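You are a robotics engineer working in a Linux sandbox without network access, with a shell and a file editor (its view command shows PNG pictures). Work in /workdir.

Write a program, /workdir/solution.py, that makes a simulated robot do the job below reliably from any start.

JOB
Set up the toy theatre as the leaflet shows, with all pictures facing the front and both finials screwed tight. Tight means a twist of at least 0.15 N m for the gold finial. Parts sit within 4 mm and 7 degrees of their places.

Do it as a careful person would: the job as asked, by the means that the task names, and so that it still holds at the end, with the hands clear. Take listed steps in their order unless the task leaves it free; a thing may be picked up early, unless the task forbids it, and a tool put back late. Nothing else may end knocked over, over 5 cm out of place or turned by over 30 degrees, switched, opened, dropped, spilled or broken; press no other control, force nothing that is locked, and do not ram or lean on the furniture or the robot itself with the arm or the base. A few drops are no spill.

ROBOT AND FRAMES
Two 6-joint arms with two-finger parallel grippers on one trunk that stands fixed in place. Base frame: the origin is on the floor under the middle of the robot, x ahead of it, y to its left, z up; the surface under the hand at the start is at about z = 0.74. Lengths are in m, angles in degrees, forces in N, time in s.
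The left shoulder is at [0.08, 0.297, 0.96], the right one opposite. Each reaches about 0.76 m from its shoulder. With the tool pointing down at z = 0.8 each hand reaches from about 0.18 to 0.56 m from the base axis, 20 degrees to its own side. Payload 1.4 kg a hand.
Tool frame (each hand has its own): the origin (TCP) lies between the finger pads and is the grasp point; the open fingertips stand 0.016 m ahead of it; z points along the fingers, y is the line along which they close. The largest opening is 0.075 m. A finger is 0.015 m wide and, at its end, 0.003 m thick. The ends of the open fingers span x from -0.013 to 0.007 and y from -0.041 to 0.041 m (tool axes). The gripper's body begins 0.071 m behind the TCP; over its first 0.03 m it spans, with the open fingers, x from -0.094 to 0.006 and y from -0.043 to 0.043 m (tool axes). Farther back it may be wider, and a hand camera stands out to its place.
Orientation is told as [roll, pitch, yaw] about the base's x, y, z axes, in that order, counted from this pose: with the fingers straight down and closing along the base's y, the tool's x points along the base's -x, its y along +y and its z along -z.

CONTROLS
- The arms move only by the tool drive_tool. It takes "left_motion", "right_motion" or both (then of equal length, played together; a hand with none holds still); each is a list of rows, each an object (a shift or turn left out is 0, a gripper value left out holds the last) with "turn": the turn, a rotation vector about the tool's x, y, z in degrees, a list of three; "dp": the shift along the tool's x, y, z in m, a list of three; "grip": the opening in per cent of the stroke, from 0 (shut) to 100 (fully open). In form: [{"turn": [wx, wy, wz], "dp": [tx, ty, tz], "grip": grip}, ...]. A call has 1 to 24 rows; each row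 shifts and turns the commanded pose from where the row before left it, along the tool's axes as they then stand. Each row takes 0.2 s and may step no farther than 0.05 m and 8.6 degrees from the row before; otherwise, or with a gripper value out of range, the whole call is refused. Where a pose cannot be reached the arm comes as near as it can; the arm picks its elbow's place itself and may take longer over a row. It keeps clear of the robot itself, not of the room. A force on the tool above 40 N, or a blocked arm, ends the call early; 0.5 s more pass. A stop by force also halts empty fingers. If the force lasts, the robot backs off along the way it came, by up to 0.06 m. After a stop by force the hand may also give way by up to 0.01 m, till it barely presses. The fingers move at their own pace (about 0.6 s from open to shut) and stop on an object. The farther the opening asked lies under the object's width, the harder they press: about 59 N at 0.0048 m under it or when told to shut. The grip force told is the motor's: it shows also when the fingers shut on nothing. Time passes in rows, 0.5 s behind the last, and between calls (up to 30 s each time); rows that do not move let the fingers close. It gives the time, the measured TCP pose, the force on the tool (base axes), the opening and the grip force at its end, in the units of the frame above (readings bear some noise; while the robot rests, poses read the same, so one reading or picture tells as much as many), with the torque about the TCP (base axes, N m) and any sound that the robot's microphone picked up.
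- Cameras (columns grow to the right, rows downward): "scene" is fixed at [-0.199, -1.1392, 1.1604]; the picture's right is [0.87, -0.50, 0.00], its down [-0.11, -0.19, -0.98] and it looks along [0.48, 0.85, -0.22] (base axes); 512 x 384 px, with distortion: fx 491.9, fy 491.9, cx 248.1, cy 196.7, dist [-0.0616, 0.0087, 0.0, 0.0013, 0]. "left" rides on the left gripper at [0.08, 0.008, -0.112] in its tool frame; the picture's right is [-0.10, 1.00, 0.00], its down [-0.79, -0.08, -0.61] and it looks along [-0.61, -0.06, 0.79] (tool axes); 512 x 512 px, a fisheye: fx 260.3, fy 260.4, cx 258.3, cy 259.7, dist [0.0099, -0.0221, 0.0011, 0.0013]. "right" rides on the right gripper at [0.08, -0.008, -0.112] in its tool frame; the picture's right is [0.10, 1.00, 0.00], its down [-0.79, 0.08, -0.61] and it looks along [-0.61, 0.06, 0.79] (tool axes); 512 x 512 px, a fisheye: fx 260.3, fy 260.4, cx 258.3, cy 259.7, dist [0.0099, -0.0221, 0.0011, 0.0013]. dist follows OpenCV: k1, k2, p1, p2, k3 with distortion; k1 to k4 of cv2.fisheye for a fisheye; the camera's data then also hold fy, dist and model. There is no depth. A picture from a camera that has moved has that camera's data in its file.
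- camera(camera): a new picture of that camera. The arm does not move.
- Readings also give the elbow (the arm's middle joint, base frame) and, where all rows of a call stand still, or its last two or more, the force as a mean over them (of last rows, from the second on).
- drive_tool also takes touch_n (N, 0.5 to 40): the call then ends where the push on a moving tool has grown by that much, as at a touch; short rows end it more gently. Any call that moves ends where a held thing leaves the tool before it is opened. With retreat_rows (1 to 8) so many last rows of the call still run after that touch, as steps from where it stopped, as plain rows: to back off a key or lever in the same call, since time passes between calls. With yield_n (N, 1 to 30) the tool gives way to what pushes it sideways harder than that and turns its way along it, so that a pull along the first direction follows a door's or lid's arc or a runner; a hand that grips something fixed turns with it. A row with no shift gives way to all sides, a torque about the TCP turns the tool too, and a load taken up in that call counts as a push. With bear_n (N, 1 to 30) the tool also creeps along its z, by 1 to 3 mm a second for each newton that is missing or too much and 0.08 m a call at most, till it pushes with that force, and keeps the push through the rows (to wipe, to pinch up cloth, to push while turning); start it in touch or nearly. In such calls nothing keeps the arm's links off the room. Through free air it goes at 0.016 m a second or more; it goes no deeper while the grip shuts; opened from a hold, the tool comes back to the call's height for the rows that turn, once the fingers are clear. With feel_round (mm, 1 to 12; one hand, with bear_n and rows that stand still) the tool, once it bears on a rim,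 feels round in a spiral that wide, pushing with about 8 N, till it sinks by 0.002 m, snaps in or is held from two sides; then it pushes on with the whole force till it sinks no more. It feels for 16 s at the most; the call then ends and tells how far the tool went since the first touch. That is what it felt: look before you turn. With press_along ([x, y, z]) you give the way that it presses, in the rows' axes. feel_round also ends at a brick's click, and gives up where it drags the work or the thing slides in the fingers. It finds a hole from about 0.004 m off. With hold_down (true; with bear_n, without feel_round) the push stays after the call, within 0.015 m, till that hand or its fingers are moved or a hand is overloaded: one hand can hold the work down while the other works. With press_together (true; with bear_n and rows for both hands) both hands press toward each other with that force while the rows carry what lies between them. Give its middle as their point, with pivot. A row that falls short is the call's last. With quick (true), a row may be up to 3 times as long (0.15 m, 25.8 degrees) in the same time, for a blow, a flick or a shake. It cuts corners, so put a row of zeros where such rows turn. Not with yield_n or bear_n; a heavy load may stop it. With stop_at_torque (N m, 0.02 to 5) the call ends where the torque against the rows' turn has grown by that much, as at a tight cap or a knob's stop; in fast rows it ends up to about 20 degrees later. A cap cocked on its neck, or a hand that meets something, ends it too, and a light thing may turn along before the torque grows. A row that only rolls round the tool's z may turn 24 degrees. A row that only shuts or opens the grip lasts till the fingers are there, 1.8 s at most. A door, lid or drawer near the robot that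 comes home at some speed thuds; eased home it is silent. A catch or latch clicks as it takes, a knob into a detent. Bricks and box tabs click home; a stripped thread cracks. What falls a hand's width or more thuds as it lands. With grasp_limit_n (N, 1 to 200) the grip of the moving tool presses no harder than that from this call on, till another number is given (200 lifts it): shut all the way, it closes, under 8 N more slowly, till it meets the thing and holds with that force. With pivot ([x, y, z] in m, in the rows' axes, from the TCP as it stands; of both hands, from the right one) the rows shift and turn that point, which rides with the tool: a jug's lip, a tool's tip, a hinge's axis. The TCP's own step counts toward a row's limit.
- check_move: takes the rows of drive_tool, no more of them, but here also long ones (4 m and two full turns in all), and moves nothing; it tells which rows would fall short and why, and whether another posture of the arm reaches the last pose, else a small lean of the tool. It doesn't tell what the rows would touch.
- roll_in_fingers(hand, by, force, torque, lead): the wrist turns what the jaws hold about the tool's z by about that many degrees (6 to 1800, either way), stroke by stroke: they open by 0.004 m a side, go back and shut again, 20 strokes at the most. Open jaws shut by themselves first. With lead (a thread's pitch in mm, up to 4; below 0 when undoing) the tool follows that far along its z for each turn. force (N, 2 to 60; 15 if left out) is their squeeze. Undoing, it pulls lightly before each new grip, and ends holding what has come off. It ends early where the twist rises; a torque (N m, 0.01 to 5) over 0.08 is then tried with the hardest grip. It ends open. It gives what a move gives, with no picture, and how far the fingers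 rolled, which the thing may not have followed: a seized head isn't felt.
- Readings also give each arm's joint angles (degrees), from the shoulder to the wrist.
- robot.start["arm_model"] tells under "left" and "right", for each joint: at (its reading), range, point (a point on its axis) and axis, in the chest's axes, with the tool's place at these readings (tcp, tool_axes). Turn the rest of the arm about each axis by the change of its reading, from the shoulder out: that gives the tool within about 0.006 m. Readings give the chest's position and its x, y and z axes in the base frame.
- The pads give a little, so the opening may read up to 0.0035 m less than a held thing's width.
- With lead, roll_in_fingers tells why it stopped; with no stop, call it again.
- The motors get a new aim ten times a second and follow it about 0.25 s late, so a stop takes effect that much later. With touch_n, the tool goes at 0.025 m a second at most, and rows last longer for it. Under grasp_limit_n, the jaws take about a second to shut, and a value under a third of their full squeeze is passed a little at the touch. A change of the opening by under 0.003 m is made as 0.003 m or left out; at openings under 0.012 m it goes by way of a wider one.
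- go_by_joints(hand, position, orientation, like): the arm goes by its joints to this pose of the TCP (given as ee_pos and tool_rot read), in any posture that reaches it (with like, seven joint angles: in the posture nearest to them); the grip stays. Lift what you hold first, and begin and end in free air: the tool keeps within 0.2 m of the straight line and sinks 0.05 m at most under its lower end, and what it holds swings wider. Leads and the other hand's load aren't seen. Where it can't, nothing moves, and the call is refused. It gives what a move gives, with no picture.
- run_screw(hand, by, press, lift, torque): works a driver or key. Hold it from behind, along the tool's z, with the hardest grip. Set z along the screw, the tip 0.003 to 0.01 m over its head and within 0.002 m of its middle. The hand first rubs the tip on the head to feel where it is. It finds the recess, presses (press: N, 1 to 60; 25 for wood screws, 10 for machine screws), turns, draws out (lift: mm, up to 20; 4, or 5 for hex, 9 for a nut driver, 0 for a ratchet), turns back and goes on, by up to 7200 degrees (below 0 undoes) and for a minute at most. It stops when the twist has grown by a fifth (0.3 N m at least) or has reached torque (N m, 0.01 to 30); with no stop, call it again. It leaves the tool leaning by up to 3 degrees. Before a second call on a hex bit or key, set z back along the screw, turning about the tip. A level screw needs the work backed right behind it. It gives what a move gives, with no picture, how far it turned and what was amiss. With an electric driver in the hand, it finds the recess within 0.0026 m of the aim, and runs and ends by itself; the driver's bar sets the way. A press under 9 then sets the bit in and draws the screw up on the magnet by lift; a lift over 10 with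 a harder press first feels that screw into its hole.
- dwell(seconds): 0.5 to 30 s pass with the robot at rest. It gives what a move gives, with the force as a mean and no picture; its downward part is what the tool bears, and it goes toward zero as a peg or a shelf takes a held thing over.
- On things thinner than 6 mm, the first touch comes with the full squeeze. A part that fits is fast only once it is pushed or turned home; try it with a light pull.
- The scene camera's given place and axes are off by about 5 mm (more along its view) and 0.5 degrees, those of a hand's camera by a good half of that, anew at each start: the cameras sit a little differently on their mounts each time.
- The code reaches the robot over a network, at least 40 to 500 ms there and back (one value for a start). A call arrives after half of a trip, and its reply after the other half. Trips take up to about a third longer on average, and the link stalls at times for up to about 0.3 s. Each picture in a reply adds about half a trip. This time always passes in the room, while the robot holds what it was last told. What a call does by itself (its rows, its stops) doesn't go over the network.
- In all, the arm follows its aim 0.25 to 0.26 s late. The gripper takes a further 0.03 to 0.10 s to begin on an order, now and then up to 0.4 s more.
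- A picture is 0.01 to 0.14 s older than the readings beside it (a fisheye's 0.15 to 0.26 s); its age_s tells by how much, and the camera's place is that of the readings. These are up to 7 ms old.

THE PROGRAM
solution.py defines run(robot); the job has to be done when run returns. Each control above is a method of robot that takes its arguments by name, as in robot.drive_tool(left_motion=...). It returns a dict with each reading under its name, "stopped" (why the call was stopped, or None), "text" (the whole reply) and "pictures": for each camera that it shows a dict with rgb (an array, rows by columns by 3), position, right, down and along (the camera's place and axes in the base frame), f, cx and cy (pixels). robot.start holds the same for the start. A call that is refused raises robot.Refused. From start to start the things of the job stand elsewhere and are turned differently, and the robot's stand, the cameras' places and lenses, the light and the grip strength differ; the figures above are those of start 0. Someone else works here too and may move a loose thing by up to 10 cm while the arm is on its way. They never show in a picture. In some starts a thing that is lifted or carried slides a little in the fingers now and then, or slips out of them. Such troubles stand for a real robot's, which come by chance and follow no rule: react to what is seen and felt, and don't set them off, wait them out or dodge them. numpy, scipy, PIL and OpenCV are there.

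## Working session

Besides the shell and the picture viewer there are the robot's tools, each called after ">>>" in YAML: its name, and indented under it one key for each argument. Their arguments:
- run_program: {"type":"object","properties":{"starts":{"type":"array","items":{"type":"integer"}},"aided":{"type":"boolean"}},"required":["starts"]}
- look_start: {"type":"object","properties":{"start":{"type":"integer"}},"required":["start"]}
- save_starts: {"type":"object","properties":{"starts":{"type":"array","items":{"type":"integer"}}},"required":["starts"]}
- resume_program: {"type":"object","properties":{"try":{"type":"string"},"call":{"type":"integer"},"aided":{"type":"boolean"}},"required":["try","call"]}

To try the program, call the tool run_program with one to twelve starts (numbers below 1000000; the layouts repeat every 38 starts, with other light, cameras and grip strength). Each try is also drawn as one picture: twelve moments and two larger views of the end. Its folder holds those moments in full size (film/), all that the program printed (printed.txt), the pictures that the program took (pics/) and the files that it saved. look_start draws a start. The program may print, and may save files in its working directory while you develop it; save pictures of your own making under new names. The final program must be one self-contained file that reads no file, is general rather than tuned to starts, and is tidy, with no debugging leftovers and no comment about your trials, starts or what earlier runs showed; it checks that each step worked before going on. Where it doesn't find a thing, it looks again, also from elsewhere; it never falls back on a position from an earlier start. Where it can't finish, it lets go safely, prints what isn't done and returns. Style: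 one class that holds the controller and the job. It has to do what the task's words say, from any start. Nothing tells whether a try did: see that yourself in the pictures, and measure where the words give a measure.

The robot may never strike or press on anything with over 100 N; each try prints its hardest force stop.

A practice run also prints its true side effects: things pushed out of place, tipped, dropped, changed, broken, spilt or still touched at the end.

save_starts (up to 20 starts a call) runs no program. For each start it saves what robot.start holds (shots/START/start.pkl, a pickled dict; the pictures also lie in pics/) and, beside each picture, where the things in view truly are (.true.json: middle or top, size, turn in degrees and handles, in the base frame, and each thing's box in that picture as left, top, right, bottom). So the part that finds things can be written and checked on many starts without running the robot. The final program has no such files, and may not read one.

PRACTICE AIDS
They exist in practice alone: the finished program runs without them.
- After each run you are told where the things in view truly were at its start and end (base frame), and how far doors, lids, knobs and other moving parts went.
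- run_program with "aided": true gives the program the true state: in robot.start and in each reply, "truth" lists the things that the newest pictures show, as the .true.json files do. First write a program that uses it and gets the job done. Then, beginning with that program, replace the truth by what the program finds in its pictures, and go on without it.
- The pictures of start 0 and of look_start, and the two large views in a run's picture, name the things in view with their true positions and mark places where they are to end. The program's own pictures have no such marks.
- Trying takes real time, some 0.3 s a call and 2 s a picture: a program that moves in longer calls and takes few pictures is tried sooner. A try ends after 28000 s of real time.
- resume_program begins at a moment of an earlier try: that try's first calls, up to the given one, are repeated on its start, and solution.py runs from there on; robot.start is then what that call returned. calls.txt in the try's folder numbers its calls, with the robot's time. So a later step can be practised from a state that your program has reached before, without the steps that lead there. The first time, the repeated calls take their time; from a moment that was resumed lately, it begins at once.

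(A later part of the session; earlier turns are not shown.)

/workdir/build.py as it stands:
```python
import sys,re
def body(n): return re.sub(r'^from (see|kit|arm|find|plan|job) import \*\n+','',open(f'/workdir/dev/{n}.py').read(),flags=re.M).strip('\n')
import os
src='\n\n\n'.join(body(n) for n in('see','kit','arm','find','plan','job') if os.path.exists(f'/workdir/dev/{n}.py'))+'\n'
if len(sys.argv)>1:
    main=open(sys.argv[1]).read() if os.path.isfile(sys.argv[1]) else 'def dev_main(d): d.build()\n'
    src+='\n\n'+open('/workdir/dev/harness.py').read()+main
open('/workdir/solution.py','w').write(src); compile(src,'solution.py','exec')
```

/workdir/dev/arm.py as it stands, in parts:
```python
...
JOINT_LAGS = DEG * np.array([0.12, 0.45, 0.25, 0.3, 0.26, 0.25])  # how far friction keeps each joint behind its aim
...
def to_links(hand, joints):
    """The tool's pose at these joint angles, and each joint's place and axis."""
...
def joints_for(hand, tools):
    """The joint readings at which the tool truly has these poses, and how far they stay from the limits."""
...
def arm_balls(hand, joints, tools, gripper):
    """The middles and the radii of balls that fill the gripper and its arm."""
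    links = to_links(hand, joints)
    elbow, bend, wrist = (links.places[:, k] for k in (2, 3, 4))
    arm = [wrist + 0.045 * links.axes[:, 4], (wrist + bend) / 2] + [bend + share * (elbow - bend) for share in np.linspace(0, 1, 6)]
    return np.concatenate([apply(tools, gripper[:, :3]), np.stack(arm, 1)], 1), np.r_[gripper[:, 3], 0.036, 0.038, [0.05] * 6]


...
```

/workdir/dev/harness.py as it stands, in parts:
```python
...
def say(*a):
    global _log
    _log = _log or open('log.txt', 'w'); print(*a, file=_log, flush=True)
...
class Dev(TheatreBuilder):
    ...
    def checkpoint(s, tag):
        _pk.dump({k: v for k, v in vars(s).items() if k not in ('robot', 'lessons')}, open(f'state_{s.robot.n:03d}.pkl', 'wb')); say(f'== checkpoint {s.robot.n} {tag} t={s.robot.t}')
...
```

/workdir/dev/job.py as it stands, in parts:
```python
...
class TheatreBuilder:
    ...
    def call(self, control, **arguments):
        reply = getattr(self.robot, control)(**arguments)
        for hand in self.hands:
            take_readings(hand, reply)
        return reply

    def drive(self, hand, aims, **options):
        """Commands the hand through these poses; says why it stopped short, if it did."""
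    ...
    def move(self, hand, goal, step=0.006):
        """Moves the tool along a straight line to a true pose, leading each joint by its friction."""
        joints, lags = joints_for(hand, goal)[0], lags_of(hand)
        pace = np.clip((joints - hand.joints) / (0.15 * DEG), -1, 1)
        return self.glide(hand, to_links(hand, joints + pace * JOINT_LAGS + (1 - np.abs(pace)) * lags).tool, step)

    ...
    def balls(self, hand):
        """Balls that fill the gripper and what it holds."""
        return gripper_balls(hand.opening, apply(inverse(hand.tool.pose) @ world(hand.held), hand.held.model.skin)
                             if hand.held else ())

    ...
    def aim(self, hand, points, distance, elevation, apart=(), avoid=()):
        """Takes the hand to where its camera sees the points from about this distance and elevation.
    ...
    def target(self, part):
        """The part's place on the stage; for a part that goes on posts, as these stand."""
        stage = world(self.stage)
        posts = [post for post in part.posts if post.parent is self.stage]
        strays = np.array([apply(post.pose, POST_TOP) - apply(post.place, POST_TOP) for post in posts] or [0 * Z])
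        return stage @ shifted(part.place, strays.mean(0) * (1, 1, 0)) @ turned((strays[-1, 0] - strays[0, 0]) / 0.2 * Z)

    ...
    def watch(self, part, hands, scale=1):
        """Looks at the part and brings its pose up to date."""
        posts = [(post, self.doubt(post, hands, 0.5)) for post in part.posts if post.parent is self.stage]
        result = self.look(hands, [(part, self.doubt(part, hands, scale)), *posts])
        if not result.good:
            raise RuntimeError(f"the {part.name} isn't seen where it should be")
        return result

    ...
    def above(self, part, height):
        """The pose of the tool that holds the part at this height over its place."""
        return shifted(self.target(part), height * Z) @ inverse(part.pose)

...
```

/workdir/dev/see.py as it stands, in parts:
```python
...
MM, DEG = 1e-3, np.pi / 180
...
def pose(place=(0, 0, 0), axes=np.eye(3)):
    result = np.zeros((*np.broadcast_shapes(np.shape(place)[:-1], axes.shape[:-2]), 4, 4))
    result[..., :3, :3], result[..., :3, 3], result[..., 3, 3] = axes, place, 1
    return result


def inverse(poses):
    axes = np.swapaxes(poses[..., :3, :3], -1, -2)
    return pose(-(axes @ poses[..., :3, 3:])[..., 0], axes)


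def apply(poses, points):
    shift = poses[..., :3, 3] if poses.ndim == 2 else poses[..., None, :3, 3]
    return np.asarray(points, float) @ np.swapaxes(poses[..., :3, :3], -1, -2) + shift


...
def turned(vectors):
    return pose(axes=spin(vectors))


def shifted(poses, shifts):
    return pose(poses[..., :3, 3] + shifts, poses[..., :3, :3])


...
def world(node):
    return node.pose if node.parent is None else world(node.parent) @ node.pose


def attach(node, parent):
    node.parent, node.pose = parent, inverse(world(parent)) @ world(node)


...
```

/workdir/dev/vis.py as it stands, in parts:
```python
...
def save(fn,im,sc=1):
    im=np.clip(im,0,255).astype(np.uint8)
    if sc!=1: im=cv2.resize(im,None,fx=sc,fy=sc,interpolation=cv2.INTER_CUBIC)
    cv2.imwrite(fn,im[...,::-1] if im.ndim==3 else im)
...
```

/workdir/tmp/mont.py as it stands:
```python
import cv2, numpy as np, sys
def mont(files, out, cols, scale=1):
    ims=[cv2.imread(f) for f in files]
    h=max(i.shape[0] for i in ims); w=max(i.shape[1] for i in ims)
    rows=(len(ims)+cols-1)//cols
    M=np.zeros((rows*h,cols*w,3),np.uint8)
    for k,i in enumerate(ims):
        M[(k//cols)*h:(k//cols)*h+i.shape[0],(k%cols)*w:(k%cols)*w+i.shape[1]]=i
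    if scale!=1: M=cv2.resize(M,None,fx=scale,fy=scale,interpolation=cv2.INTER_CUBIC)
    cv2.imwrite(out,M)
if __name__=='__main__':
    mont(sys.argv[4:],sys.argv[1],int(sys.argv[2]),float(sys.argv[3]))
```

>>> resume_program:
  try: "020_start8"
  call: 352

```text
start 8: the program ran to its end; ended at 545 s after 34 calls; force stops 0; side effects: right finial is still touched; right finial does not stay where it was left; picture: runs/021_start8/film.png
truly, at the start (base frame, m): flower bank cutout middle [0.333, 0.17, 0.765], turned -90.0 degrees; creature cutout middle [0.387, 0.169, 0.796], turned -90.0 degrees; oak tree cutout middle [0.443, 0.22, 0.804], turned -90.0 degrees; pine tree cutout middle [0.443, 0.12, 0.8], turned -90.0 degrees; tower cutout middle [0.44, -0.365, 0.81], turned -90.0 degrees; mountain cutout middle [0.501, 0.17, 0.791], turned -90.0 degrees; night sky cutout middle [0.559, 0.17, 0.815], turned -90.0 degrees; left curtain post middle [0.545, -0.323, 0.829], turned -90.0 degrees; right curtain post middle [0.391, -0.354, 0.754], turned -2.0 degrees; theatre arch middle [0.445, -0.25, 0.774], turned -180.0 degrees; gold finial middle [0.35, -0.315, 0.759], turned -90.0 degrees; gold finial middle [0.339, -0.41, 0.759], turned 102.0 degrees; theatre parts board middle [0.445, -0.08, 0.752], turned -90.0 degrees; theatre stage middle [0.47, -0.08, 0.755], turned -90.0 degrees
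truly, at the end (base frame, m): flower bank cutout middle [0.42, -0.08, 0.772], turned -90.0 degrees; creature cutout middle [0.444, -0.083, 0.804], turned -90.0 degrees; oak tree cutout middle [0.468, -0.022, 0.811], turned -90.0 degrees; pine tree cutout middle [0.468, -0.152, 0.807], turned -90.0 degrees; tower cutout middle [0.492, -0.122, 0.817], turned -90.0 degrees; mountain cutout middle [0.516, -0.08, 0.799], turned -90.0 degrees; night sky cutout middle [0.54, -0.08, 0.823], turned -90.0 degrees; left curtain post middle [0.4, 0.007, 0.834], turned -92.0 degrees; right curtain post middle [0.4, -0.167, 0.835], turned -89.0 degrees; theatre arch middle [0.398, -0.08, 0.909], turned -90.0 degrees; gold finial middle [0.35, -0.315, 0.759], turned -90.0 degrees; gold finial middle [0.399, -0.181, 0.93], turned -137.0 degrees; theatre stage middle [0.47, -0.08, 0.755], turned -90.0 degrees; theatre parts board middle [0.445, -0.08, 0.752], turned -90.0 degrees; theatre leaflet middle [0.77, -0.197, 0.873], turned -100.0 degrees
real 80s
```

```bash
cd /workdir; cat > tmp/lg.sh <<'EOF'
#!/bin/bash
# lg.sh RUN [from-pattern] [to] : compact log (A=1 keeps align lines whole)
sed -n "/${2:-checkpoint}/,${3:-\$}p" /workdir/runs/$1/log.txt | grep -v '^  File\|^  *[~^][~^]*$\|^    [a-z]' | grep -v '> reach\|< reach\|> grasp\|< grasp\|> plan' | sed 's/-> None //; s/  */ /g; s/\[ /[/g' | if [ -n "$A" ]; then cat; else grep -v 'align ok'; fi | cut -c1-${W:-230}
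EOF
bash tmp/lg.sh 021_start8 ; ls runs/021_start8/ov | tail -4
```

```text
== checkpoint 371 over t=533.9
#372 < move right [394.2 -185.4 937.1] 0.002 2.2s F[-1. -1.6 -0.6] w22.6 err[-0.9 0.2 -2.6 0. 0.4 -0.1]
 seen 0.91 col 0.54 miss [-0.8 0.1 10.5 -0.8 0.1 10.5] tilt [0. 0.3 0. ]
== checkpoint 374 z4 t=535.9
#375 < move right [394.2 -185.3 934. ] 0.002 5.2s F[1.9 1. 0.5] w22.6 err[-0.1 -0.2 0.5 0.1 -0. -0.1]
 seen 0.88 col 0.54 miss [-0.8 0.2 10.6 -0.8 0.2 10.6] tilt [0.2 -0. -0. ]
== checkpoint 377 z1 t=537.8
#378 < move right [394.4 -185.3 930.9] 0.002 6.1s F[3.1 -0.2 5.5] w22.6 err[-0.7 0.2 3.2 0.1 -0.3 -0. ]
 seen 0.89 col 0.55 miss [-0.8 0.2 10.4 -0.8 0.2 10.4] tilt [0.3 -0.3 -0.1]
== checkpoint 380 z-2 t=540.4
#381 < move right [394.1 -185.4 928. ] 0.002 4.5s F[1.4 -0.4 4.9] w22.6 err[-1.2 0.5 6.2 0.1 -0.3 0. ]
 seen 0.91 col 0.57 miss [-0.8 0.1 10.5 -0.8 0.1 10.5] tilt [0.1 -0.3 -0. ]
== checkpoint 383 z-5 t=542.4
#384 < move right [394. -185.3 923.9] 0.002 5.9s F[1.8 0.8 7.8] w22.6 err[-1.3 -0.2 10.3 0.1 -0.4 -0. ]
 seen 0.92 col 0.55 miss [-0.9 0. 10.4 -0.9 0. 10.4] tilt [0.1 -0.3 -0. ]
== checkpoint 386 z-9 t=544.5
== checkpoint 386 end t=544.5
382_right.jpg
383_left.jpg
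385_right.jpg
386_left.jpg
```

```bash
cd /workdir; cat > tmp/m12.py <<'EOF'
RESUME='021_start8/state_380.pkl'
def dev_main(d):
    p=d.P['right finial']; h=d.right; say('joints',h.joints/DEG)
    for k in range(3):
        r=d.call('roll_in_fingers',hand='right',by=360 if k==0 else 720,force=15,lead=1.0,torque=0.25)
        say(r['text']); say('joints',h.joints/DEG)
        if h.held: attach(p,d.stage); h.held=None
        h.aim=h.read
        d.watch(p,[h,d.left]); d.checkpoint(f'k{k}')
EOF
python build.py tmp/m12.py && echo ok
```

```text
ok
```

>>> resume_program:
  try: "021_start8"
  call: 380

```text
start 8: the program ran to its end; ended at 678 s after 9 calls; force stops 0; side effects: none; picture: runs/022_start8/film.png
truly, at the start (base frame, m): flower bank cutout middle [0.333, 0.17, 0.765], turned -90.0 degrees; creature cutout middle [0.387, 0.169, 0.796], turned -90.0 degrees; oak tree cutout middle [0.443, 0.22, 0.804], turned -90.0 degrees; pine tree cutout middle [0.443, 0.12, 0.8], turned -90.0 degrees; tower cutout middle [0.44, -0.365, 0.81], turned -90.0 degrees; mountain cutout middle [0.501, 0.17, 0.791], turned -90.0 degrees; night sky cutout middle [0.559, 0.17, 0.815], turned -90.0 degrees; left curtain post middle [0.545, -0.323, 0.829], turned -90.0 degrees; right curtain post middle [0.391, -0.354, 0.754], turned -2.0 degrees; theatre arch middle [0.445, -0.25, 0.774], turned -180.0 degrees; gold finial middle [0.35, -0.315, 0.759], turned -90.0 degrees; gold finial middle [0.339, -0.41, 0.759], turned 102.0 degrees; theatre parts board middle [0.445, -0.08, 0.752], turned -90.0 degrees; theatre stage middle [0.47, -0.08, 0.755], turned -90.0 degrees
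truly, at the end (base frame, m): flower bank cutout middle [0.42, -0.08, 0.772], turned -90.0 degrees; creature cutout middle [0.444, -0.083, 0.804], turned -90.0 degrees; oak tree cutout middle [0.468, -0.022, 0.811], turned -90.0 degrees; pine tree cutout middle [0.468, -0.152, 0.807], turned -90.0 degrees; tower cutout middle [0.492, -0.122, 0.817], turned -90.0 degrees; mountain cutout middle [0.516, -0.08, 0.799], turned -90.0 degrees; night sky cutout middle [0.54, -0.08, 0.823], turned -90.0 degrees; left curtain post middle [0.4, 0.007, 0.834], turned -92.0 degrees; right curtain post middle [0.4, -0.167, 0.834], turned -90.0 degrees; theatre arch middle [0.398, -0.08, 0.908], turned -90.0 degrees; gold finial middle [0.35, -0.315, 0.759], turned -90.0 degrees; theatre stage middle [0.47, -0.08, 0.755], turned -90.0 degrees; theatre parts board middle [0.445, -0.08, 0.752], turned -90.0 degrees; theatre leaflet middle [0.77, -0.197, 0.873], turned -100.0 degrees
real 197s
```

```bash
cd /workdir; grep -v '^left_\|^chest\|right_elbow' runs/022_start8/log.txt | cut -c1-420; ls runs/022_start8/ov runs/022_start8/film; cat runs/022_start8/printed.txt | tail -5
```

```text
joints [17.1 35.2 70.1 79.7  3.1 -4.2]
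   #381 roll_in_fingers ! the grip shut on nothing ['fingers rolled: 90.0', 'strokes: 2', 'stopped: the grip shut on nothing']
time: 562.2
right_ee_pos: [0.4009, -0.1784, 0.9313]
right_tool_rot: [-6.6, 1.8, -84.2]
right_wrist_force: [-0.6, -0.9, 1.5]
right_mean force: [-0.93, -0.1, 0.13]
right_ft_torque: [-0.02, 0.0, 0.01]
right_width: 0.0043
right_grip_force: 16.7
right_joint angles: [11.6, 24.7, 0.0, 86.1, 75.5, 87.6, 95.6]
fingers rolled: 90.0
strokes: 2
stopped: the grip shut on nothing
joints [ 11.6  24.7  86.2  75.5   2.4 -95.5]
#383 align ok 0.3s [(482, 0.81), (553, 0.84)] {'stage': (196, 0.92), 'right finial': (110, 0.09), 'right post': (114, 0.96)} r[-0.3  0.4 -0.3 -0.1  0.  -0.1] l[-0.1 -0.2  0.1  0.  -0.   0. ] pt[ 0.8 -0.3  0.4 -0.2 -0.1  0. ] pt[-0.1 -0.   0.   0.3 -0.1 -0.1]
      seen 0.74 col 0.18 miss [-1.1  5.9  7.8 -1.1  5.9  7.8] tilt [ -6.5  -2.  -96.7]
== checkpoint 383 k0 t=562.2
   #384 roll_in_fingers ! the arm has no room for the strokes ['fingers rolled: 4.0', 'strokes: 3', 'stopped: the arm has no room for the strokes']
time: 602.2
right_ee_pos: [0.4, -0.1764, 0.9307]
right_tool_rot: [-7.1, 1.1, -92.7]
right_wrist_force: [1.1, 0.4, 1.1]
right_ft_torque: [0.01, -0.01, 0.06]
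right_width: 0.0047
right_grip_force: 14.4
right_joint angles: [11.9, 23.4, 0.0, 88.1, 75.1, 87.1, 104.3]
fingers rolled: 4.0
strokes: 3
stopped: the arm has no room for the strokes
joints [  11.9   23.4   88.1   75.1    2.8 -104.4]
#386 align ok 0.3s [(461, 0.8), (547, 0.86)] {'stage': (207, 0.95), 'right finial': (98, 0.14), 'right post': (114, 0.96)} r[-0.9  0.2  0.1  0.1 -0.   0. ] l[-0.1  0.1 -0.1  0.  -0.   0. ] pt[ 0.  -0.8 -0.5 -0.1 -0.1 -0.1] pt[ 0.  -0.  -0.   0.3 -0.5 -0.2]
      seen 0.69 col 0.02 miss [-0.6  6.6  7.3 -0.6  6.6  7.3] tilt [ -6.6  -2.  -96.7]
== checkpoint 386 k1 t=602.2
   #387 roll_in_fingers ! None ['heard: thud, thud', 'fingers rolled: 14.0', 'strokes: 3']
time: 677.8
right_ee_pos: [0.3968, -0.174, 0.9291]
right_tool_rot: [-6.3, 1.4, -91.2]
right_wrist_force: [0.9, 0.0, -0.3]
right_mean force: [1.09, -0.1, 0.29]
right_ft_torque: [-0.01, 0.03, 0.0]
right_width: 0.075
right_grip_force: 0.0
right_joint angles: [12.4, 22.4, 0.0, 89.8, 73.6, 87.2, 103.4]
heard: thud, thud
fingers rolled: 14.0
strokes: 3
joints [  12.4   22.4   89.9   73.5    2.8 -103.3]
#389 align ok 0.3s [(527, 0.8), (574, 0.84)] {'stage': (200, 0.98), 'right finial': (123, 0.03), 'right post': (120, 0.97)} r[-0.1 -0.  -0.2 -0.  -0.   0.1] l[-0.3 -0.2  0.4  0.1 -0.1  0. ] pt[-0.1 -0.3 -0.2 -0.2  0.  -0. ] pt[-0.1  0.  -0.   0.   0.3 -0.1]
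      seen 0.96 col 0.03 miss [-1.6  6.9  7.1 -1.6  6.9  7.1] tilt [ -6.6  -1.8 -96.8]
== checkpoint 389 k2 t=677.8
== checkpoint 389 end t=677.8
runs/022_start8/film:
00_503s.png
01_503s.png
02_531s.png
03_531s.png
04_562s.png
05_562s.png
06_602s.png
07_602s.png
08_678s.png
09_678s.png
10_678s.png
11_678s.png

runs/022_start8/ov:
382_right.jpg
383_left.jpg
385_right.jpg
386_left.jpg
388_right.jpg
389_left.jpg
real 197s
```

```bash
cd /workdir; python - <<'EOF'
from PIL import Image
import glob
fs=sorted(glob.glob('runs/022_start8/pics/*.png'))[-8:]; print(fs)
m=Image.new('RGB',(1536,1024))
for k,f in enumerate(fs[:6]): m.paste(Image.open(f),(k//2*512,k%2*512))
m.save('tmp/a.png')
EOF
```

```text
['runs/022_start8/pics/426_left.png', 'runs/022_start8/pics/429_right.png', 'runs/022_start8/pics/430_left.png', 'runs/022_start8/pics/433_right.png', 'runs/022_start8/pics/434_left.png', 'runs/022_start8/pics/437_right.png', 'runs/022_start8/pics/438_left.png']
```

View /workdir/tmp/a.png

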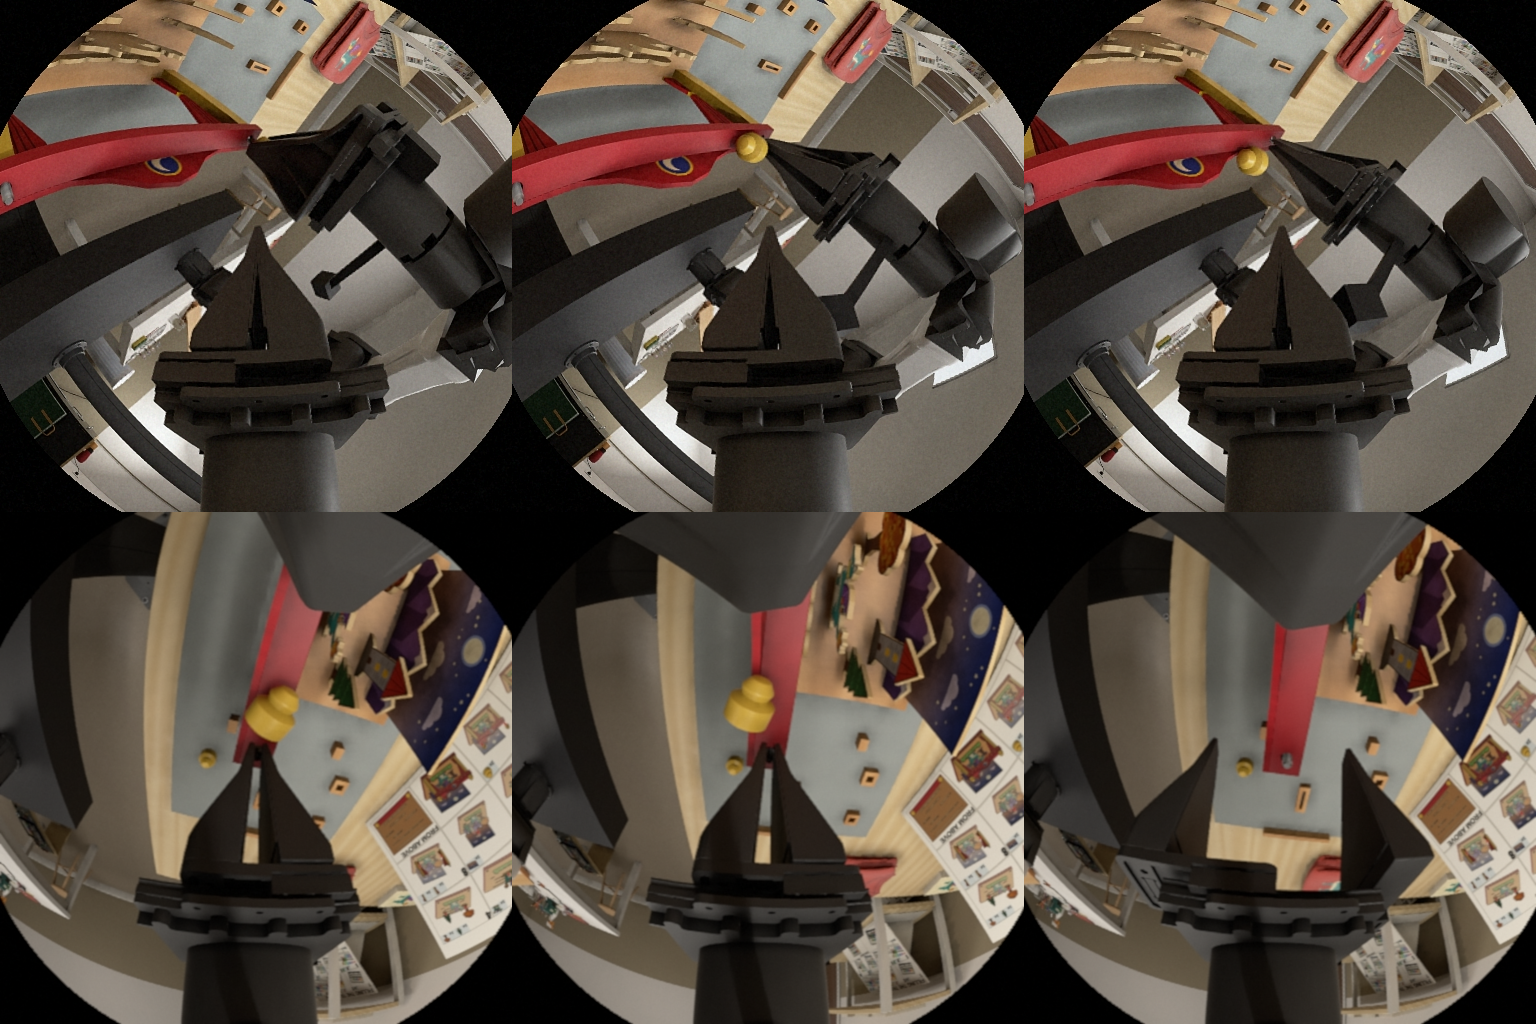

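```bash
cd /workdir
cat > tmp/m13.py <<'EOF'
RESUME='021_start8/state_371.pkl'
def roll(d,h,p,angle,height,bias=np.zeros(3)):
    n=int(abs(angle)/(6*DEG))+1
    goal=shifted(d.above(p,height),bias)
    places=d.target(p)@turned(np.arange(1,n+1)[:,None]/n*-angle*Z)@inverse(d.target(p))@goal
    joints=joints_for(h,places)[0]; pace=np.clip(np.diff(np.r_[h.joints[None],joints],axis=0)/(0.15*DEG),-1,1)
    aims=to_links(h,joints+pace*JOINT_LAGS).tool
    r=d.drive(h,np.r_[aims,aims[-1:]])
    p.pose=p.pose@turned(angle*Z)
    say('roll',angle/DEG,r,'J',h.joints/DEG,'F',h.force,'T',np.array2string(h.torque,precision=2),'err',(h.tool.pose[:3,3]-places[-1][:3,3])*1e3)
def dev_main(d):
    p=d.P['right finial']; h=d.right; hands=[h,d.left]
    for k in range(2): roll(d,h,p,-52*DEG,p.depth+8*MM); d.watch(p,hands)
    d.move(h,d.above(p,p.depth+7*MM),0.004); d.watch(p,hands)
    d.move(h,d.above(p,p.depth-2*MM),0.002); d.watch(p,hands); d.checkpoint('down')
    for k in range(4): roll(d,h,p,52*DEG,p.depth-2*MM); d.watch(p,hands)
    d.checkpoint('turned')
    d.move(h,d.above(p,p.depth+7*MM),0.002); d.watch(p,hands)
EOF
python build.py tmp/m13.py && echo ok
```

```text
ok
```

>>> resume_program:
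  try: "021_start8"
  call: 371

```text
start 8: the program ran to its end; ended at 561 s after 27 calls; force stops 0; side effects: right finial is still touched; picture: runs/023_start8/film.png
truly, at the start (base frame, m): flower bank cutout middle [0.333, 0.17, 0.765], turned -90.0 degrees; creature cutout middle [0.387, 0.169, 0.796], turned -90.0 degrees; oak tree cutout middle [0.443, 0.22, 0.804], turned -90.0 degrees; pine tree cutout middle [0.443, 0.12, 0.8], turned -90.0 degrees; tower cutout middle [0.44, -0.365, 0.81], turned -90.0 degrees; mountain cutout middle [0.501, 0.17, 0.791], turned -90.0 degrees; night sky cutout middle [0.559, 0.17, 0.815], turned -90.0 degrees; left curtain post middle [0.545, -0.323, 0.829], turned -90.0 degrees; right curtain post middle [0.391, -0.354, 0.754], turned -2.0 degrees; theatre arch middle [0.445, -0.25, 0.774], turned -180.0 degrees; gold finial middle [0.35, -0.315, 0.759], turned -90.0 degrees; gold finial middle [0.339, -0.41, 0.759], turned 102.0 degrees; theatre parts board middle [0.445, -0.08, 0.752], turned -90.0 degrees; theatre stage middle [0.47, -0.08, 0.755], turned -90.0 degrees
truly, at the end (base frame, m): flower bank cutout middle [0.42, -0.08, 0.772], turned -90.0 degrees; creature cutout middle [0.444, -0.083, 0.804], turned -90.0 degrees; oak tree cutout middle [0.468, -0.022, 0.811], turned -90.0 degrees; pine tree cutout middle [0.468, -0.152, 0.807], turned -90.0 degrees; tower cutout middle [0.492, -0.122, 0.817], turned -90.0 degrees; mountain cutout middle [0.516, -0.08, 0.799], turned -90.0 degrees; night sky cutout middle [0.54, -0.08, 0.823], turned -90.0 degrees; left curtain post middle [0.4, 0.007, 0.834], turned -90.0 degrees; right curtain post middle [0.4, -0.167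, 0.834], turned -90.0 degrees; theatre arch middle [0.397, -0.08, 0.908], turned -90.0 degrees; gold finial middle [0.35, -0.315, 0.759], turned -90.0 degrees; gold finial middle [0.414, -0.183, 0.934], turned 119.0 degrees; theatre stage middle [0.47, -0.08, 0.755], turned -90.0 degrees; theatre parts board middle [0.445, -0.08, 0.752], turned -90.0 degrees; theatre leaflet middle [0.77, -0.197, 0.873], turned -100.0 degrees
real 76s
```

```bash
cd /workdir; A=1 W=260 bash tmp/lg.sh 023_start8 'roll' | sed "s/'stage'/st/; s/'right finial'/fin/; s/'right post'/post/"; python tmp/mont.py tmp/a.png 3 0.55 runs/023_start8/ov/{381,387,393}_left.jpg runs/023_start8/ov/{380,386,392}_right.jpg 2>&1 | tail -1; ls runs/023_start8/ov
```

```text
roll -52.0 None J [23.2 30.5 76. 77. 0.7 41.6] F [-1.6 -1.8 0.2] T [-0.03 0.06 -0.11] err [2.1 -0.4 -0.2]
#374 align ok 0.4s [(764, 0.89), (574, 0.89)] {st: (312, 0.95), fin: (102, 0.83), post: (182, 0.86)} r[-0.2 -0.9 -0.3 0.4 0. 0.3] l[-0.3 0. -0.2 0. -0. 0. ] pt[0.2 0. -0.2 -0.4 0.1 0.1] pt[-0.1 0. -0. -0.1 0. -0.1]
 seen 0.93 col 0.46 miss [3.5 -1.1 16.8 3.5 -1.1 16.8] tilt [-0.5 -0.8 -0.3]
roll -52.0 None J [25.5 19.3 91.5 67.1 -0.2 90.5] F [3.6 -0.2 0.8] T [0.03 0.1 -0.22] err [13.1 1.7 3.4]
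#377 align ok 0.3s [(988, 0.8), (437, 0.95)] {st: (293, 0.86), fin: (61, 0.95), post: (187, 0.94)} r[1.5 -1.9 -0.6 0.5 0.2 0.1] l[-2.2 -0.9 1.3 0.2 -0.3 0. ] st[-0.2 0.3 0. 0. 0. 0. ] pt[-0.1 0.2 -0.2 0.3 0.2 -0. ] pt[-0.1 -0. 0. -0.1 0
 seen 0.90 col 0.64 miss [16.1 1.7 21. 16.1 1.7 21. ] tilt [1.2 -3.8 -1.1]
#378 < move right [391.8 -183.2 940.5] 0.004 2.8s F[2.3 -1.6 1.1] w22.6 err[14.4 0.6 4.3 1. -3.6 -1.1]
#380 align ok 0.2s [(980, 0.79), (451, 0.96)] {st: (290, 0.83), fin: (58, 0.93), post: (183, 0.96)} r[-0.1 -0.1 -0.1 0. 0. 0. ] l[-0.3 0. -0.2 0. 0.1 -0. ] pt[0. -0. 0.2 0.3 0.2 0. ] pt[-0.1 -0. -0. -0. 0. -0.1]
 seen 0.91 col 0.62 miss [15.5 1.5 20.7 15.5 1.5 20.7] tilt [1.5 -3.4 -1.1]
#381 < move right [391.6 -183.1 931.3] 0.002 4.1s F[3.6 0.2 2.7] w22.6 err[15.1 2.8 9.1 1.4 -3.8 -0.9]
#383 align ok 0.2s [(1000, 0.81), (457, 0.95)] {st: (307, 0.87), fin: (57, 0.95), post: (191, 0.95)} r[-0.4 -0.1 -0.1 0. -0.1 -0. ] l[0.1 -0.4 -0.2 0.1 0.1 0. ] pt[-0. -0. 0. -0. 0.1 -0. ] pt[-0.1 -0. 0. -0.1 0. -0.1]
 seen 0.91 col 0.63 miss [16. 3.6 16.3 16. 3.6 16.3] tilt [1.7 -3.6 -1. ]
== checkpoint 383 down t=544.8
roll 52.0 None J [24.3 30.6 77.7 80. 1.3 42.3] F [-5.1 -1.9 2. ] T [0.18 -0.2 0.31] err [-17.9 -1. 4.9]
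#386 align ok 0.3s [(717, 0.85), (589, 0.89)] {st: (334, 0.85), fin: (87, 0.82), post: (178, 0.83)} r[0.3 2. -0.4 -0.1 0.3 -0.5] l[3.1 0.3 -1.9 -0.1 0.5 -0. ] pt[0.1 0. -0.1 -0.1 0. 0.1] pt[-0. -0. 0. -0.3 -2.3 -0.2]
 seen 0.92 col 0.46 miss [-15.2 -2.2 12.6 -15.2 -2.2 12.6] tilt [-1.3 4.3 2.2]
roll 52.0 None J [17.4 34.7 71.9 79.1 3.2 -4.8] F [2.4 1.8 0.3] T [0.02 -0.02 -0.02] err [-0.7 -0.5 -0.2]
#389 align ok 0.4s [(1459, 0.85), (558, 0.82)] {st: (349, 0.96), fin: (66, 0.67), post: (203, 0.5)} r[-1.1 0.4 0.8 0.1 -0.2 -0.1] l[-0.4 0.3 0.1 -0. -0.1 0.1] st[0.2 -0.3 0. 0. 0. 0.1] pt[-0.6 -0. 0.3 0. 0.5 -0. ] pt[0.2 -0.1 0. 1.3 2. 
 seen 0.91 col 0.51 miss [-6.1 3.9 6.2 -6.1 3.9 6.2] tilt [0. 0.6 -0.1]
roll 52.0 None J [10.8 30.5 78.3 76.3 5.5 -49.6] F [1.8 -0.4 0.6] T [-0.03 0.02 0.01] err [-2.1 1.2 0.7]
#392 align ok 0.3s [(948, 0.89), (576, 0.88)] {st: (361, 0.95), fin: (73, 0.71), post: (203, 0.8)} r[0.2 -0.5 0.2 0.1 -0. -0.2] l[-0.1 0.1 0. -0. 0.1 -0. ] pt[0.2 -0.2 0.1 -0.1 -0.1 -0. ] pt[-0. 0.1 0. -0.3 3.7 -0.1]
 seen 0.91 col 0.50 miss [-11.6 -0.2 7.7 -11.6 -0.2 7.7] tilt [0.2 0.5 0.6]
roll 52.0 None J [8.5 21.7 91.1 70.3 7.2 -99.6] F [0.8 0.2 0.5] T [0.02 -0.01 0. ] err [-2.9 3.3 0.9]
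#395 align ok 0.3s [(515, 0.86), (628, 0.86)] {st: (247, 0.92), fin: (96, 0.78), post: (178, 0.69)} r[-0. -0.9 0.1 0.2 0.3 -0.2] l[-0. -0.1 0.1 -0. 0. 0. ] pt[-0.1 -0. 0.1 0. 0. 0.1] pt[-0.2 -0. 0.1 1. 1.7 -0.1]
 seen 0.93 col 0.62 miss [-8.4 5.9 7.9 -8.4 5.9 7.9] tilt [1. 1. 0.5]
== checkpoint 395 turned t=558.4
#396 < move right [405.4 -191.3 939.9] 0.002 6.0s F[-1.4 0. -0.2] w22.6 err[-0.4 0.9 -1.5 0.2 0.5 -0.1]
#398 align ok 0.2s [(540, 0.9), (631, 0.73)] {st: (235, 0.97), fin: (98, 0.78), post: (181, 0.24)} r[0.5 0.3 -0.5 -0.1 -0.1 -0.1] l[0.1 -0. 0.3 0. -0. -0. ] pt[-0. 0. -0.3 0.2 0. 0. ] pt[-0.3 0.1 0. -0.4 -2.1 0.1]
 seen 0.93 col 0.63 miss [5.6 0.3 14.7 5.6 0.3 14.7] tilt [0.3 0.4 0.1]
== checkpoint 398 end t=561.0
AttributeError: 'NoneType' object has no attribute 'shape'
373_right.jpg
374_left.jpg
376_right.jpg
377_left.jpg
379_right.jpg
380_left.jpg
382_right.jpg
383_left.jpg
385_right.jpg
386_left.jpg
388_right.jpg
389_left.jpg
391_right.jpg
392_left.jpg
394_right.jpg
395_left.jpg
397_right.jpg
398_left.jpg
```

```bash
cd /workdir; python tmp/mont.py tmp/a.png 3 0.5 runs/023_start8/ov/{374,377,383}_left.jpg runs/023_start8/ov/{373,376,382}_right.jpg
```

```text
(no output)
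```

View /workdir/tmp/a.png

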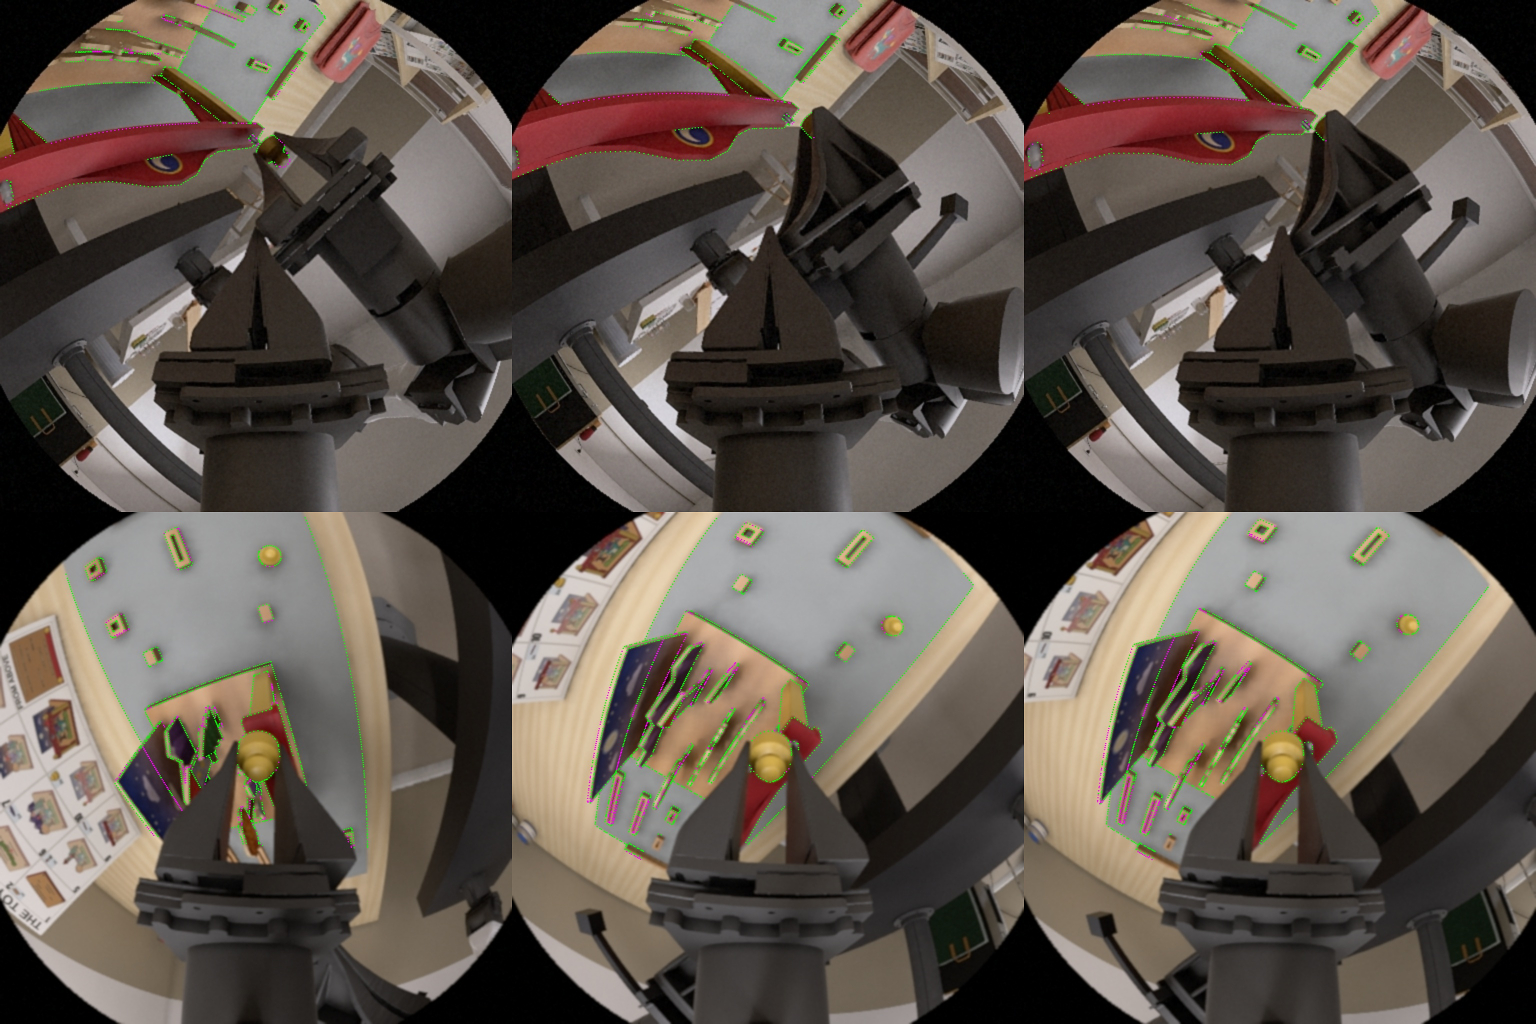

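```bash
cd /workdir; cat > tmp/m13.py <<'EOF'
RESUME='021_start8/state_371.pkl'
def roll(d,h,p,angle,height,bias=np.zeros(3),**kw):
    n=int(abs(angle)/(6*DEG))+1
    goal=shifted(d.above(p,height),bias)
    places=d.target(p)@turned(np.arange(1,n+1)[:,None]/n*-angle*Z)@inverse(d.target(p))@goal
    joints=joints_for(h,places)[0]; pace=np.clip(np.diff(np.r_[h.joints[None],joints],axis=0)/(0.15*DEG),-1,1)
    aims=to_links(h,joints+pace*JOINT_LAGS).tool
    r=d.drive(h,np.r_[aims,aims[-1:]],**kw)
    p.pose=p.pose@turned(angle*Z)
    say('roll',angle/DEG,r,'J',h.joints/DEG,'F',h.force,'T',np.array2string(h.torque,precision=2),'err',(h.tool.pose[:3,3]-places[-1][:3,3])*1e3)
def dev_main(d):
    p=d.P['right finial']; h=d.right; hands=[h,d.left]
    T=d.target(p); say('stray',(T[:3,3]-(world(d.stage)@p.place)[:3,3])*1e3); d.target=lambda part:T
    tools=T@turned(np.arange(-105,106,30)[:,None]*DEG*Z)@inverse(T)@d.above(p,p.depth)
    avoid=[arm_balls(h,joints_for(h,t[None])[0],t[None],d.balls(h)) for t in tools]
    d.aim(d.left,apply(T,p.model.skin[::40]),0.19,20*DEG,avoid=avoid); d.watch(p,hands)
    for k in range(2): roll(d,h,p,-52*DEG,p.depth+8*MM); d.watch(p,hands)
    d.move(h,d.above(p,p.depth+7*MM),0.004); d.watch(p,hands); d.checkpoint('over')
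    d.move(h,d.above(p,p.depth-2*MM),0.002); d.watch(p,hands); d.checkpoint('down')
    for k in range(4): roll(d,h,p,52*DEG,p.depth-2*MM); d.watch(p,hands)
    d.checkpoint('turned')
    d.move(h,d.above(p,p.depth+7*MM),0.002); d.watch(p,hands)
EOF
python build.py tmp/m13.py && echo ok
```

```text
ok
```

>>> resume_program:
  try: "021_start8"
  call: 371

```text
start 8: the program crashed; ended at 548 s after 12 calls; force stops 0; side effects: right finial is still touched; picture: runs/024_start8/film.png
truly, at the start (base frame, m): flower bank cutout middle [0.333, 0.17, 0.765], turned -90.0 degrees; creature cutout middle [0.387, 0.169, 0.796], turned -90.0 degrees; oak tree cutout middle [0.443, 0.22, 0.804], turned -90.0 degrees; pine tree cutout middle [0.443, 0.12, 0.8], turned -90.0 degrees; tower cutout middle [0.44, -0.365, 0.81], turned -90.0 degrees; mountain cutout middle [0.501, 0.17, 0.791], turned -90.0 degrees; night sky cutout middle [0.559, 0.17, 0.815], turned -90.0 degrees; left curtain post middle [0.545, -0.323, 0.829], turned -90.0 degrees; right curtain post middle [0.391, -0.354, 0.754], turned -2.0 degrees; theatre arch middle [0.445, -0.25, 0.774], turned -180.0 degrees; gold finial middle [0.35, -0.315, 0.759], turned -90.0 degrees; gold finial middle [0.339, -0.41, 0.759], turned 102.0 degrees; theatre parts board middle [0.445, -0.08, 0.752], turned -90.0 degrees; theatre stage middle [0.47, -0.08, 0.755], turned -90.0 degrees
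truly, at the end (base frame, m): flower bank cutout middle [0.42, -0.08, 0.772], turned -90.0 degrees; creature cutout middle [0.444, -0.083, 0.804], turned -90.0 degrees; oak tree cutout middle [0.468, -0.022, 0.811], turned -90.0 degrees; pine tree cutout middle [0.468, -0.152, 0.807], turned -90.0 degrees; tower cutout middle [0.492, -0.122, 0.817], turned -90.0 degrees; mountain cutout middle [0.516, -0.08, 0.799], turned -90.0 degrees; night sky cutout middle [0.54, -0.08, 0.823], turned -90.0 degrees; left curtain post middle [0.4, 0.007, 0.834], turned -92.0 degrees; right curtain post middle [0.4, -0.167, 0.834], turned -89.0 degrees; theatre arch middle [0.399, -0.08, 0.908], turned -90.0 degrees; gold finial middle [0.35, -0.315, 0.759], turned -90.0 degrees; gold finial middle [0.4, -0.181, 0.936], turned -33.0 degrees; theatre stage middle [0.47, -0.08, 0.755], turned -90.0 degrees; theatre parts board middle [0.445, -0.08, 0.752], turned -90.0 degrees; theatre leaflet middle [0.77, -0.197, 0.873], turned -100.0 degrees
AttributeError: Can't get local object 'dev_main.<locals>.<lambda>'
Traceback (most recent call last):
  File "solution.py", line 1606, in run
    _pk.dump((d.lessons, d.robot.calls), open('record.pkl', 'wb')); d.checkpoint('end'); print(f'real {_time.time()-t:.0f}s')
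                                                                    ~~~~~~~~~~~~^^^^^^^
  File "solution.py", line 1579, in checkpoint
    _pk.dump({k: v for k, v in vars(s).items() if k not in ('robot', 'lessons')}, open(f'state_{s.robot.n:03d}.pkl', 'wb')); say(f'== checkpoint {s.robot.n} {tag} t={s.robot.t}')
    ~~~~~~~~^^^^^^^^^^^^^^^^^^^^^^^^^^^^^^^^^^^^^^^^^^^^^^^^^^^^^^^^^^^^^^^^^^^^^^^^^^^^^^^^^^^^^^^^^^^^^^^^^^^^^^^^^^^^^^^
AttributeError: Can't get local object 'dev_main.<locals>.<lambda>'
```

```bash
cd /workdir; A=1 W=250 bash tmp/lg.sh 024_start8 'stray' | sed "s/'stage'/st/; s/'right finial'/fin/; s/'right post'/post/"; ls runs/024_start8/ov | tr '\n' ' '
```

```text
stray [-0.1 -0.5 0. ]
#371 > aim left array 0.19 0.3491
 #372 < travel left [315.5 -14.5 1024. ] -> True 7.1s F[1.9 0.3 0.3] w0.0 err[0.2 -0.1 -0.5 0.1 0.5 -0.4]
#372 < aim -> True 8.3s 
#374 align ok 0.4s [(1480, 0.84), (559, 0.86)] {st: (398, 0.83), fin: (71, 0.82), post: (238, 0.83)} r[-0. -0.1 -0.1 -0. -0. -0. ] l[-0.2 0.4 0.2 -0.1 -0. 0.1] pt[-0.1 -0. 0.2 -0. -0.1 -0. ] pt[0. -0. 0. -0.2 0.2 -0. ]
 seen 0.91 col 0.49 miss [-0.5 -0.1 14.7 -0.5 -0.1 14.7] tilt [-0. 0. 0.1]
roll -52.0 None J [23.4 30.7 75.8 77.5 0.9 41.7] F [1. -0.8 -0.4] T [-0.05 0. 0. ] err [-0.2 0.7 -0.4]
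#377 align ok 0.3s [(742, 0.89), (562, 0.86)] {st: (363, 0.92), fin: (69, 0.87), post: (217, 0.78)} r[0.3 -0.4 0.1 0.1 0.1 0.1] l[-0. -0.2 -0.1 -0. 0. 0. ] pt[0.2 0.1 -0.4 -0.3 0.1 0. ] pt[-0. 0. 0. -0.4 -0.2 -0. ]
 seen 0.93 col 0.61 miss [0.2 0.4 16.1 0.2 0.4 16.1] tilt [-0.4 0.2 0. ]
roll -52.0 None J [25.6 19.2 92.2 69.8 0.8 91.1] F [1.9 0.2 -0.2] T [0.01 0.03 -0.02] err [-0.4 -0.3 -0.2]
#380 align ok 0.4s [(1075, 0.77), (588, 0.85)] {st: (420, 0.79), fin: (81, 0.84), post: (211, 0.86)} r[0.4 0.2 -0.6 0. 0. -0. ] l[-0. -0.2 -0. -0. 0. 0. ] st[-0.1 0.3 0. 0. 0. -0. ] pt[-0. 0. -0.1 -0. -0. 0. ] pt[-0.1 -0. 0. -
 seen 0.90 col 0.57 miss [-0.4 -0.6 17.3 -0.4 -0.6 17.3] tilt [0.2 -0.2 -0.2]
#381 < move right [391.5 -184.1 940.4] 0.004 2.4s F[-1.2 -0.6 0. ] w22.6 err[-0.5 -0.2 -0.2 0. 0.2 0.2]
#383 align ok 0.2s [(1072, 0.81), (584, 0.84)] {st: (407, 0.87), fin: (80, 0.85), post: (212, 0.87)} r[0.1 -0.1 -0.1 0.1 0. 0.1] l[0. -0.1 -0.1 -0. 0. 0. ] pt[-0. 0.1 -0.2 -0. 0. 0. ] pt[-0.1 -0. 0. -0.1 -0. -0. ]
 seen 0.89 col 0.56 miss [-0.5 -0.2 15.7 -0.5 -0.2 15.7] tilt [0. 0.2 0.1]
Traceback (most recent call last):
AttributeError: Can't get local object 'dev_main.<locals>.<lambda>'

373_right.jpg 374_left.jpg 376_right.jpg 377_left.jpg 379_right.jpg 380_left.jpg 382_right.jpg 383_left.jpg 
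```

```bash
cd /workdir; sed -i 's/d.target=lambda part:T/d.T=T/' tmp/m13.py; cat >> tmp/m13.py <<'EOF'
Dev.target=lambda s,part: s.T if hasattr(s,'T') else TheatreBuilder.target(s,part)
EOF
python build.py tmp/m13.py && echo ok
```

```text
ok
```

>>> resume_program:
  try: "021_start8"
  call: 371

```text
start 8: the program ran to its end; ended at 568 s after 30 calls; force stops 0; side effects: right finial is still touched; picture: runs/025_start8/film.png
truly, at the start (base frame, m): flower bank cutout middle [0.333, 0.17, 0.765], turned -90.0 degrees; creature cutout middle [0.387, 0.169, 0.796], turned -90.0 degrees; oak tree cutout middle [0.443, 0.22, 0.804], turned -90.0 degrees; pine tree cutout middle [0.443, 0.12, 0.8], turned -90.0 degrees; tower cutout middle [0.44, -0.365, 0.81], turned -90.0 degrees; mountain cutout middle [0.501, 0.17, 0.791], turned -90.0 degrees; night sky cutout middle [0.559, 0.17, 0.815], turned -90.0 degrees; left curtain post middle [0.545, -0.323, 0.829], turned -90.0 degrees; right curtain post middle [0.391, -0.354, 0.754], turned -2.0 degrees; theatre arch middle [0.445, -0.25, 0.774], turned -180.0 degrees; gold finial middle [0.35, -0.315, 0.759], turned -90.0 degrees; gold finial middle [0.339, -0.41, 0.759], turned 102.0 degrees; theatre parts board middle [0.445, -0.08, 0.752], turned -90.0 degrees; theatre stage middle [0.47, -0.08, 0.755], turned -90.0 degrees
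truly, at the end (base frame, m): flower bank cutout middle [0.42, -0.079, 0.772], turned -90.0 degrees; creature cutout middle [0.444, -0.083, 0.804], turned -90.0 degrees; oak tree cutout middle [0.468, -0.021, 0.811], turned -90.0 degrees; pine tree cutout middle [0.467, -0.152, 0.807], turned -90.0 degrees; tower cutout middle [0.491, -0.122, 0.817], turned -90.0 degrees; mountain cutout middle [0.516, -0.08, 0.799], turned -90.0 degrees; night sky cutout middle [0.54, -0.08, 0.823], turned -90.0 degrees; left curtain post middle [0.4, 0.006, 0.835], turned -92.0 degrees; right curtain post middle [0.4, -0.168, 0.838], turned -92.0 degrees; theatre arch middle [0.399, -0.083, 0.911], turned -90.0 degrees; gold finial middle [0.35, -0.315, 0.759], turned -90.0 degrees; gold finial middle [0.401, -0.184, 0.93], turned 119.0 degrees; theatre stage middle [0.47, -0.08, 0.755], turned -90.0 degrees; theatre parts board middle [0.445, -0.08, 0.752], turned -90.0 degrees; theatre leaflet middle [0.77, -0.197, 0.873], turned -100.0 degrees
real 83s
```

```bash
cd /workdir; W=250 bash tmp/lg.sh 025_start8 'checkpoint.*over'
```

```text
== checkpoint 383 over t=548.0
#384 < move right [391.6 -184.2 931.7] 0.002 4.5s F[0.2 -0.5 2.8] w22.6 err[-0.8 1.3 -0. 0.3 0.4 -0. ]
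 seen 0.94 col 0.56 miss [-1.1 1.7 7. -1.1 1.7 7. ] tilt [1.3 1. 0. ]
== checkpoint 386 down t=550.8
roll 52.0 None J [23.4 31.1 77.1 75.9 1.2 41.5] F [-3.8 -0.8 -0.9] T [0.1 0. 0.07] err [0.1 2.2 0.1]
 seen 0.92 col 0.64 miss [0.5 4. 7.3 0.5 4. 7.3] tilt [1.6 -0.4 0.3]
roll 52.0 None J [17. 37.2 67.7 80.9 3.3 -4.1] F [-0.8 -0.4 0.1] T [0.02 -0.1 0.04] err [3.4 1.8 0.2]
 seen 0.88 col 0.48 miss [4.3 3. 6.6 4.3 3. 6.6] tilt [0.6 -1.3 0.1]
roll 52.0 None J [10.1 31.5 76.7 76.5 6.2 -49.2] F [2.9 -0.1 0.4] T [-0.1 -0.06 0.02] err [4.1 -1.9 -0.1]
 seen 0.90 col 0.47 miss [4.6 -2. 6.4 4.6 -2. 6.4] tilt [-0.3 -1.1 0.2]
roll 52.0 None J [7.8 19.4 94.5 68.1 7.3 -98.7] F [1.2 -0.4 -0.4] T [-0.07 -0.02 0.05] err [0.8 -3. -0.7]
 seen 0.93 col 0.58 miss [1. -4.4 6.8 1. -4.4 6.8] tilt [-0.9 -0.2 0.3]
== checkpoint 398 turned t=564.6
#399 < move right [392.1 -187.9 940.3] 0.002 6.6s F[-0.5 -0.1 -2.1] w22.6 err[-0.1 -3. -6.4 -1. 0.2 0. ]
 seen 0.90 col 0.61 miss [0.5 -3.7 9.4 0.5 -3.7 9.4] tilt [-0.9 0.1 -0.1]
== checkpoint 401 end t=567.3
```

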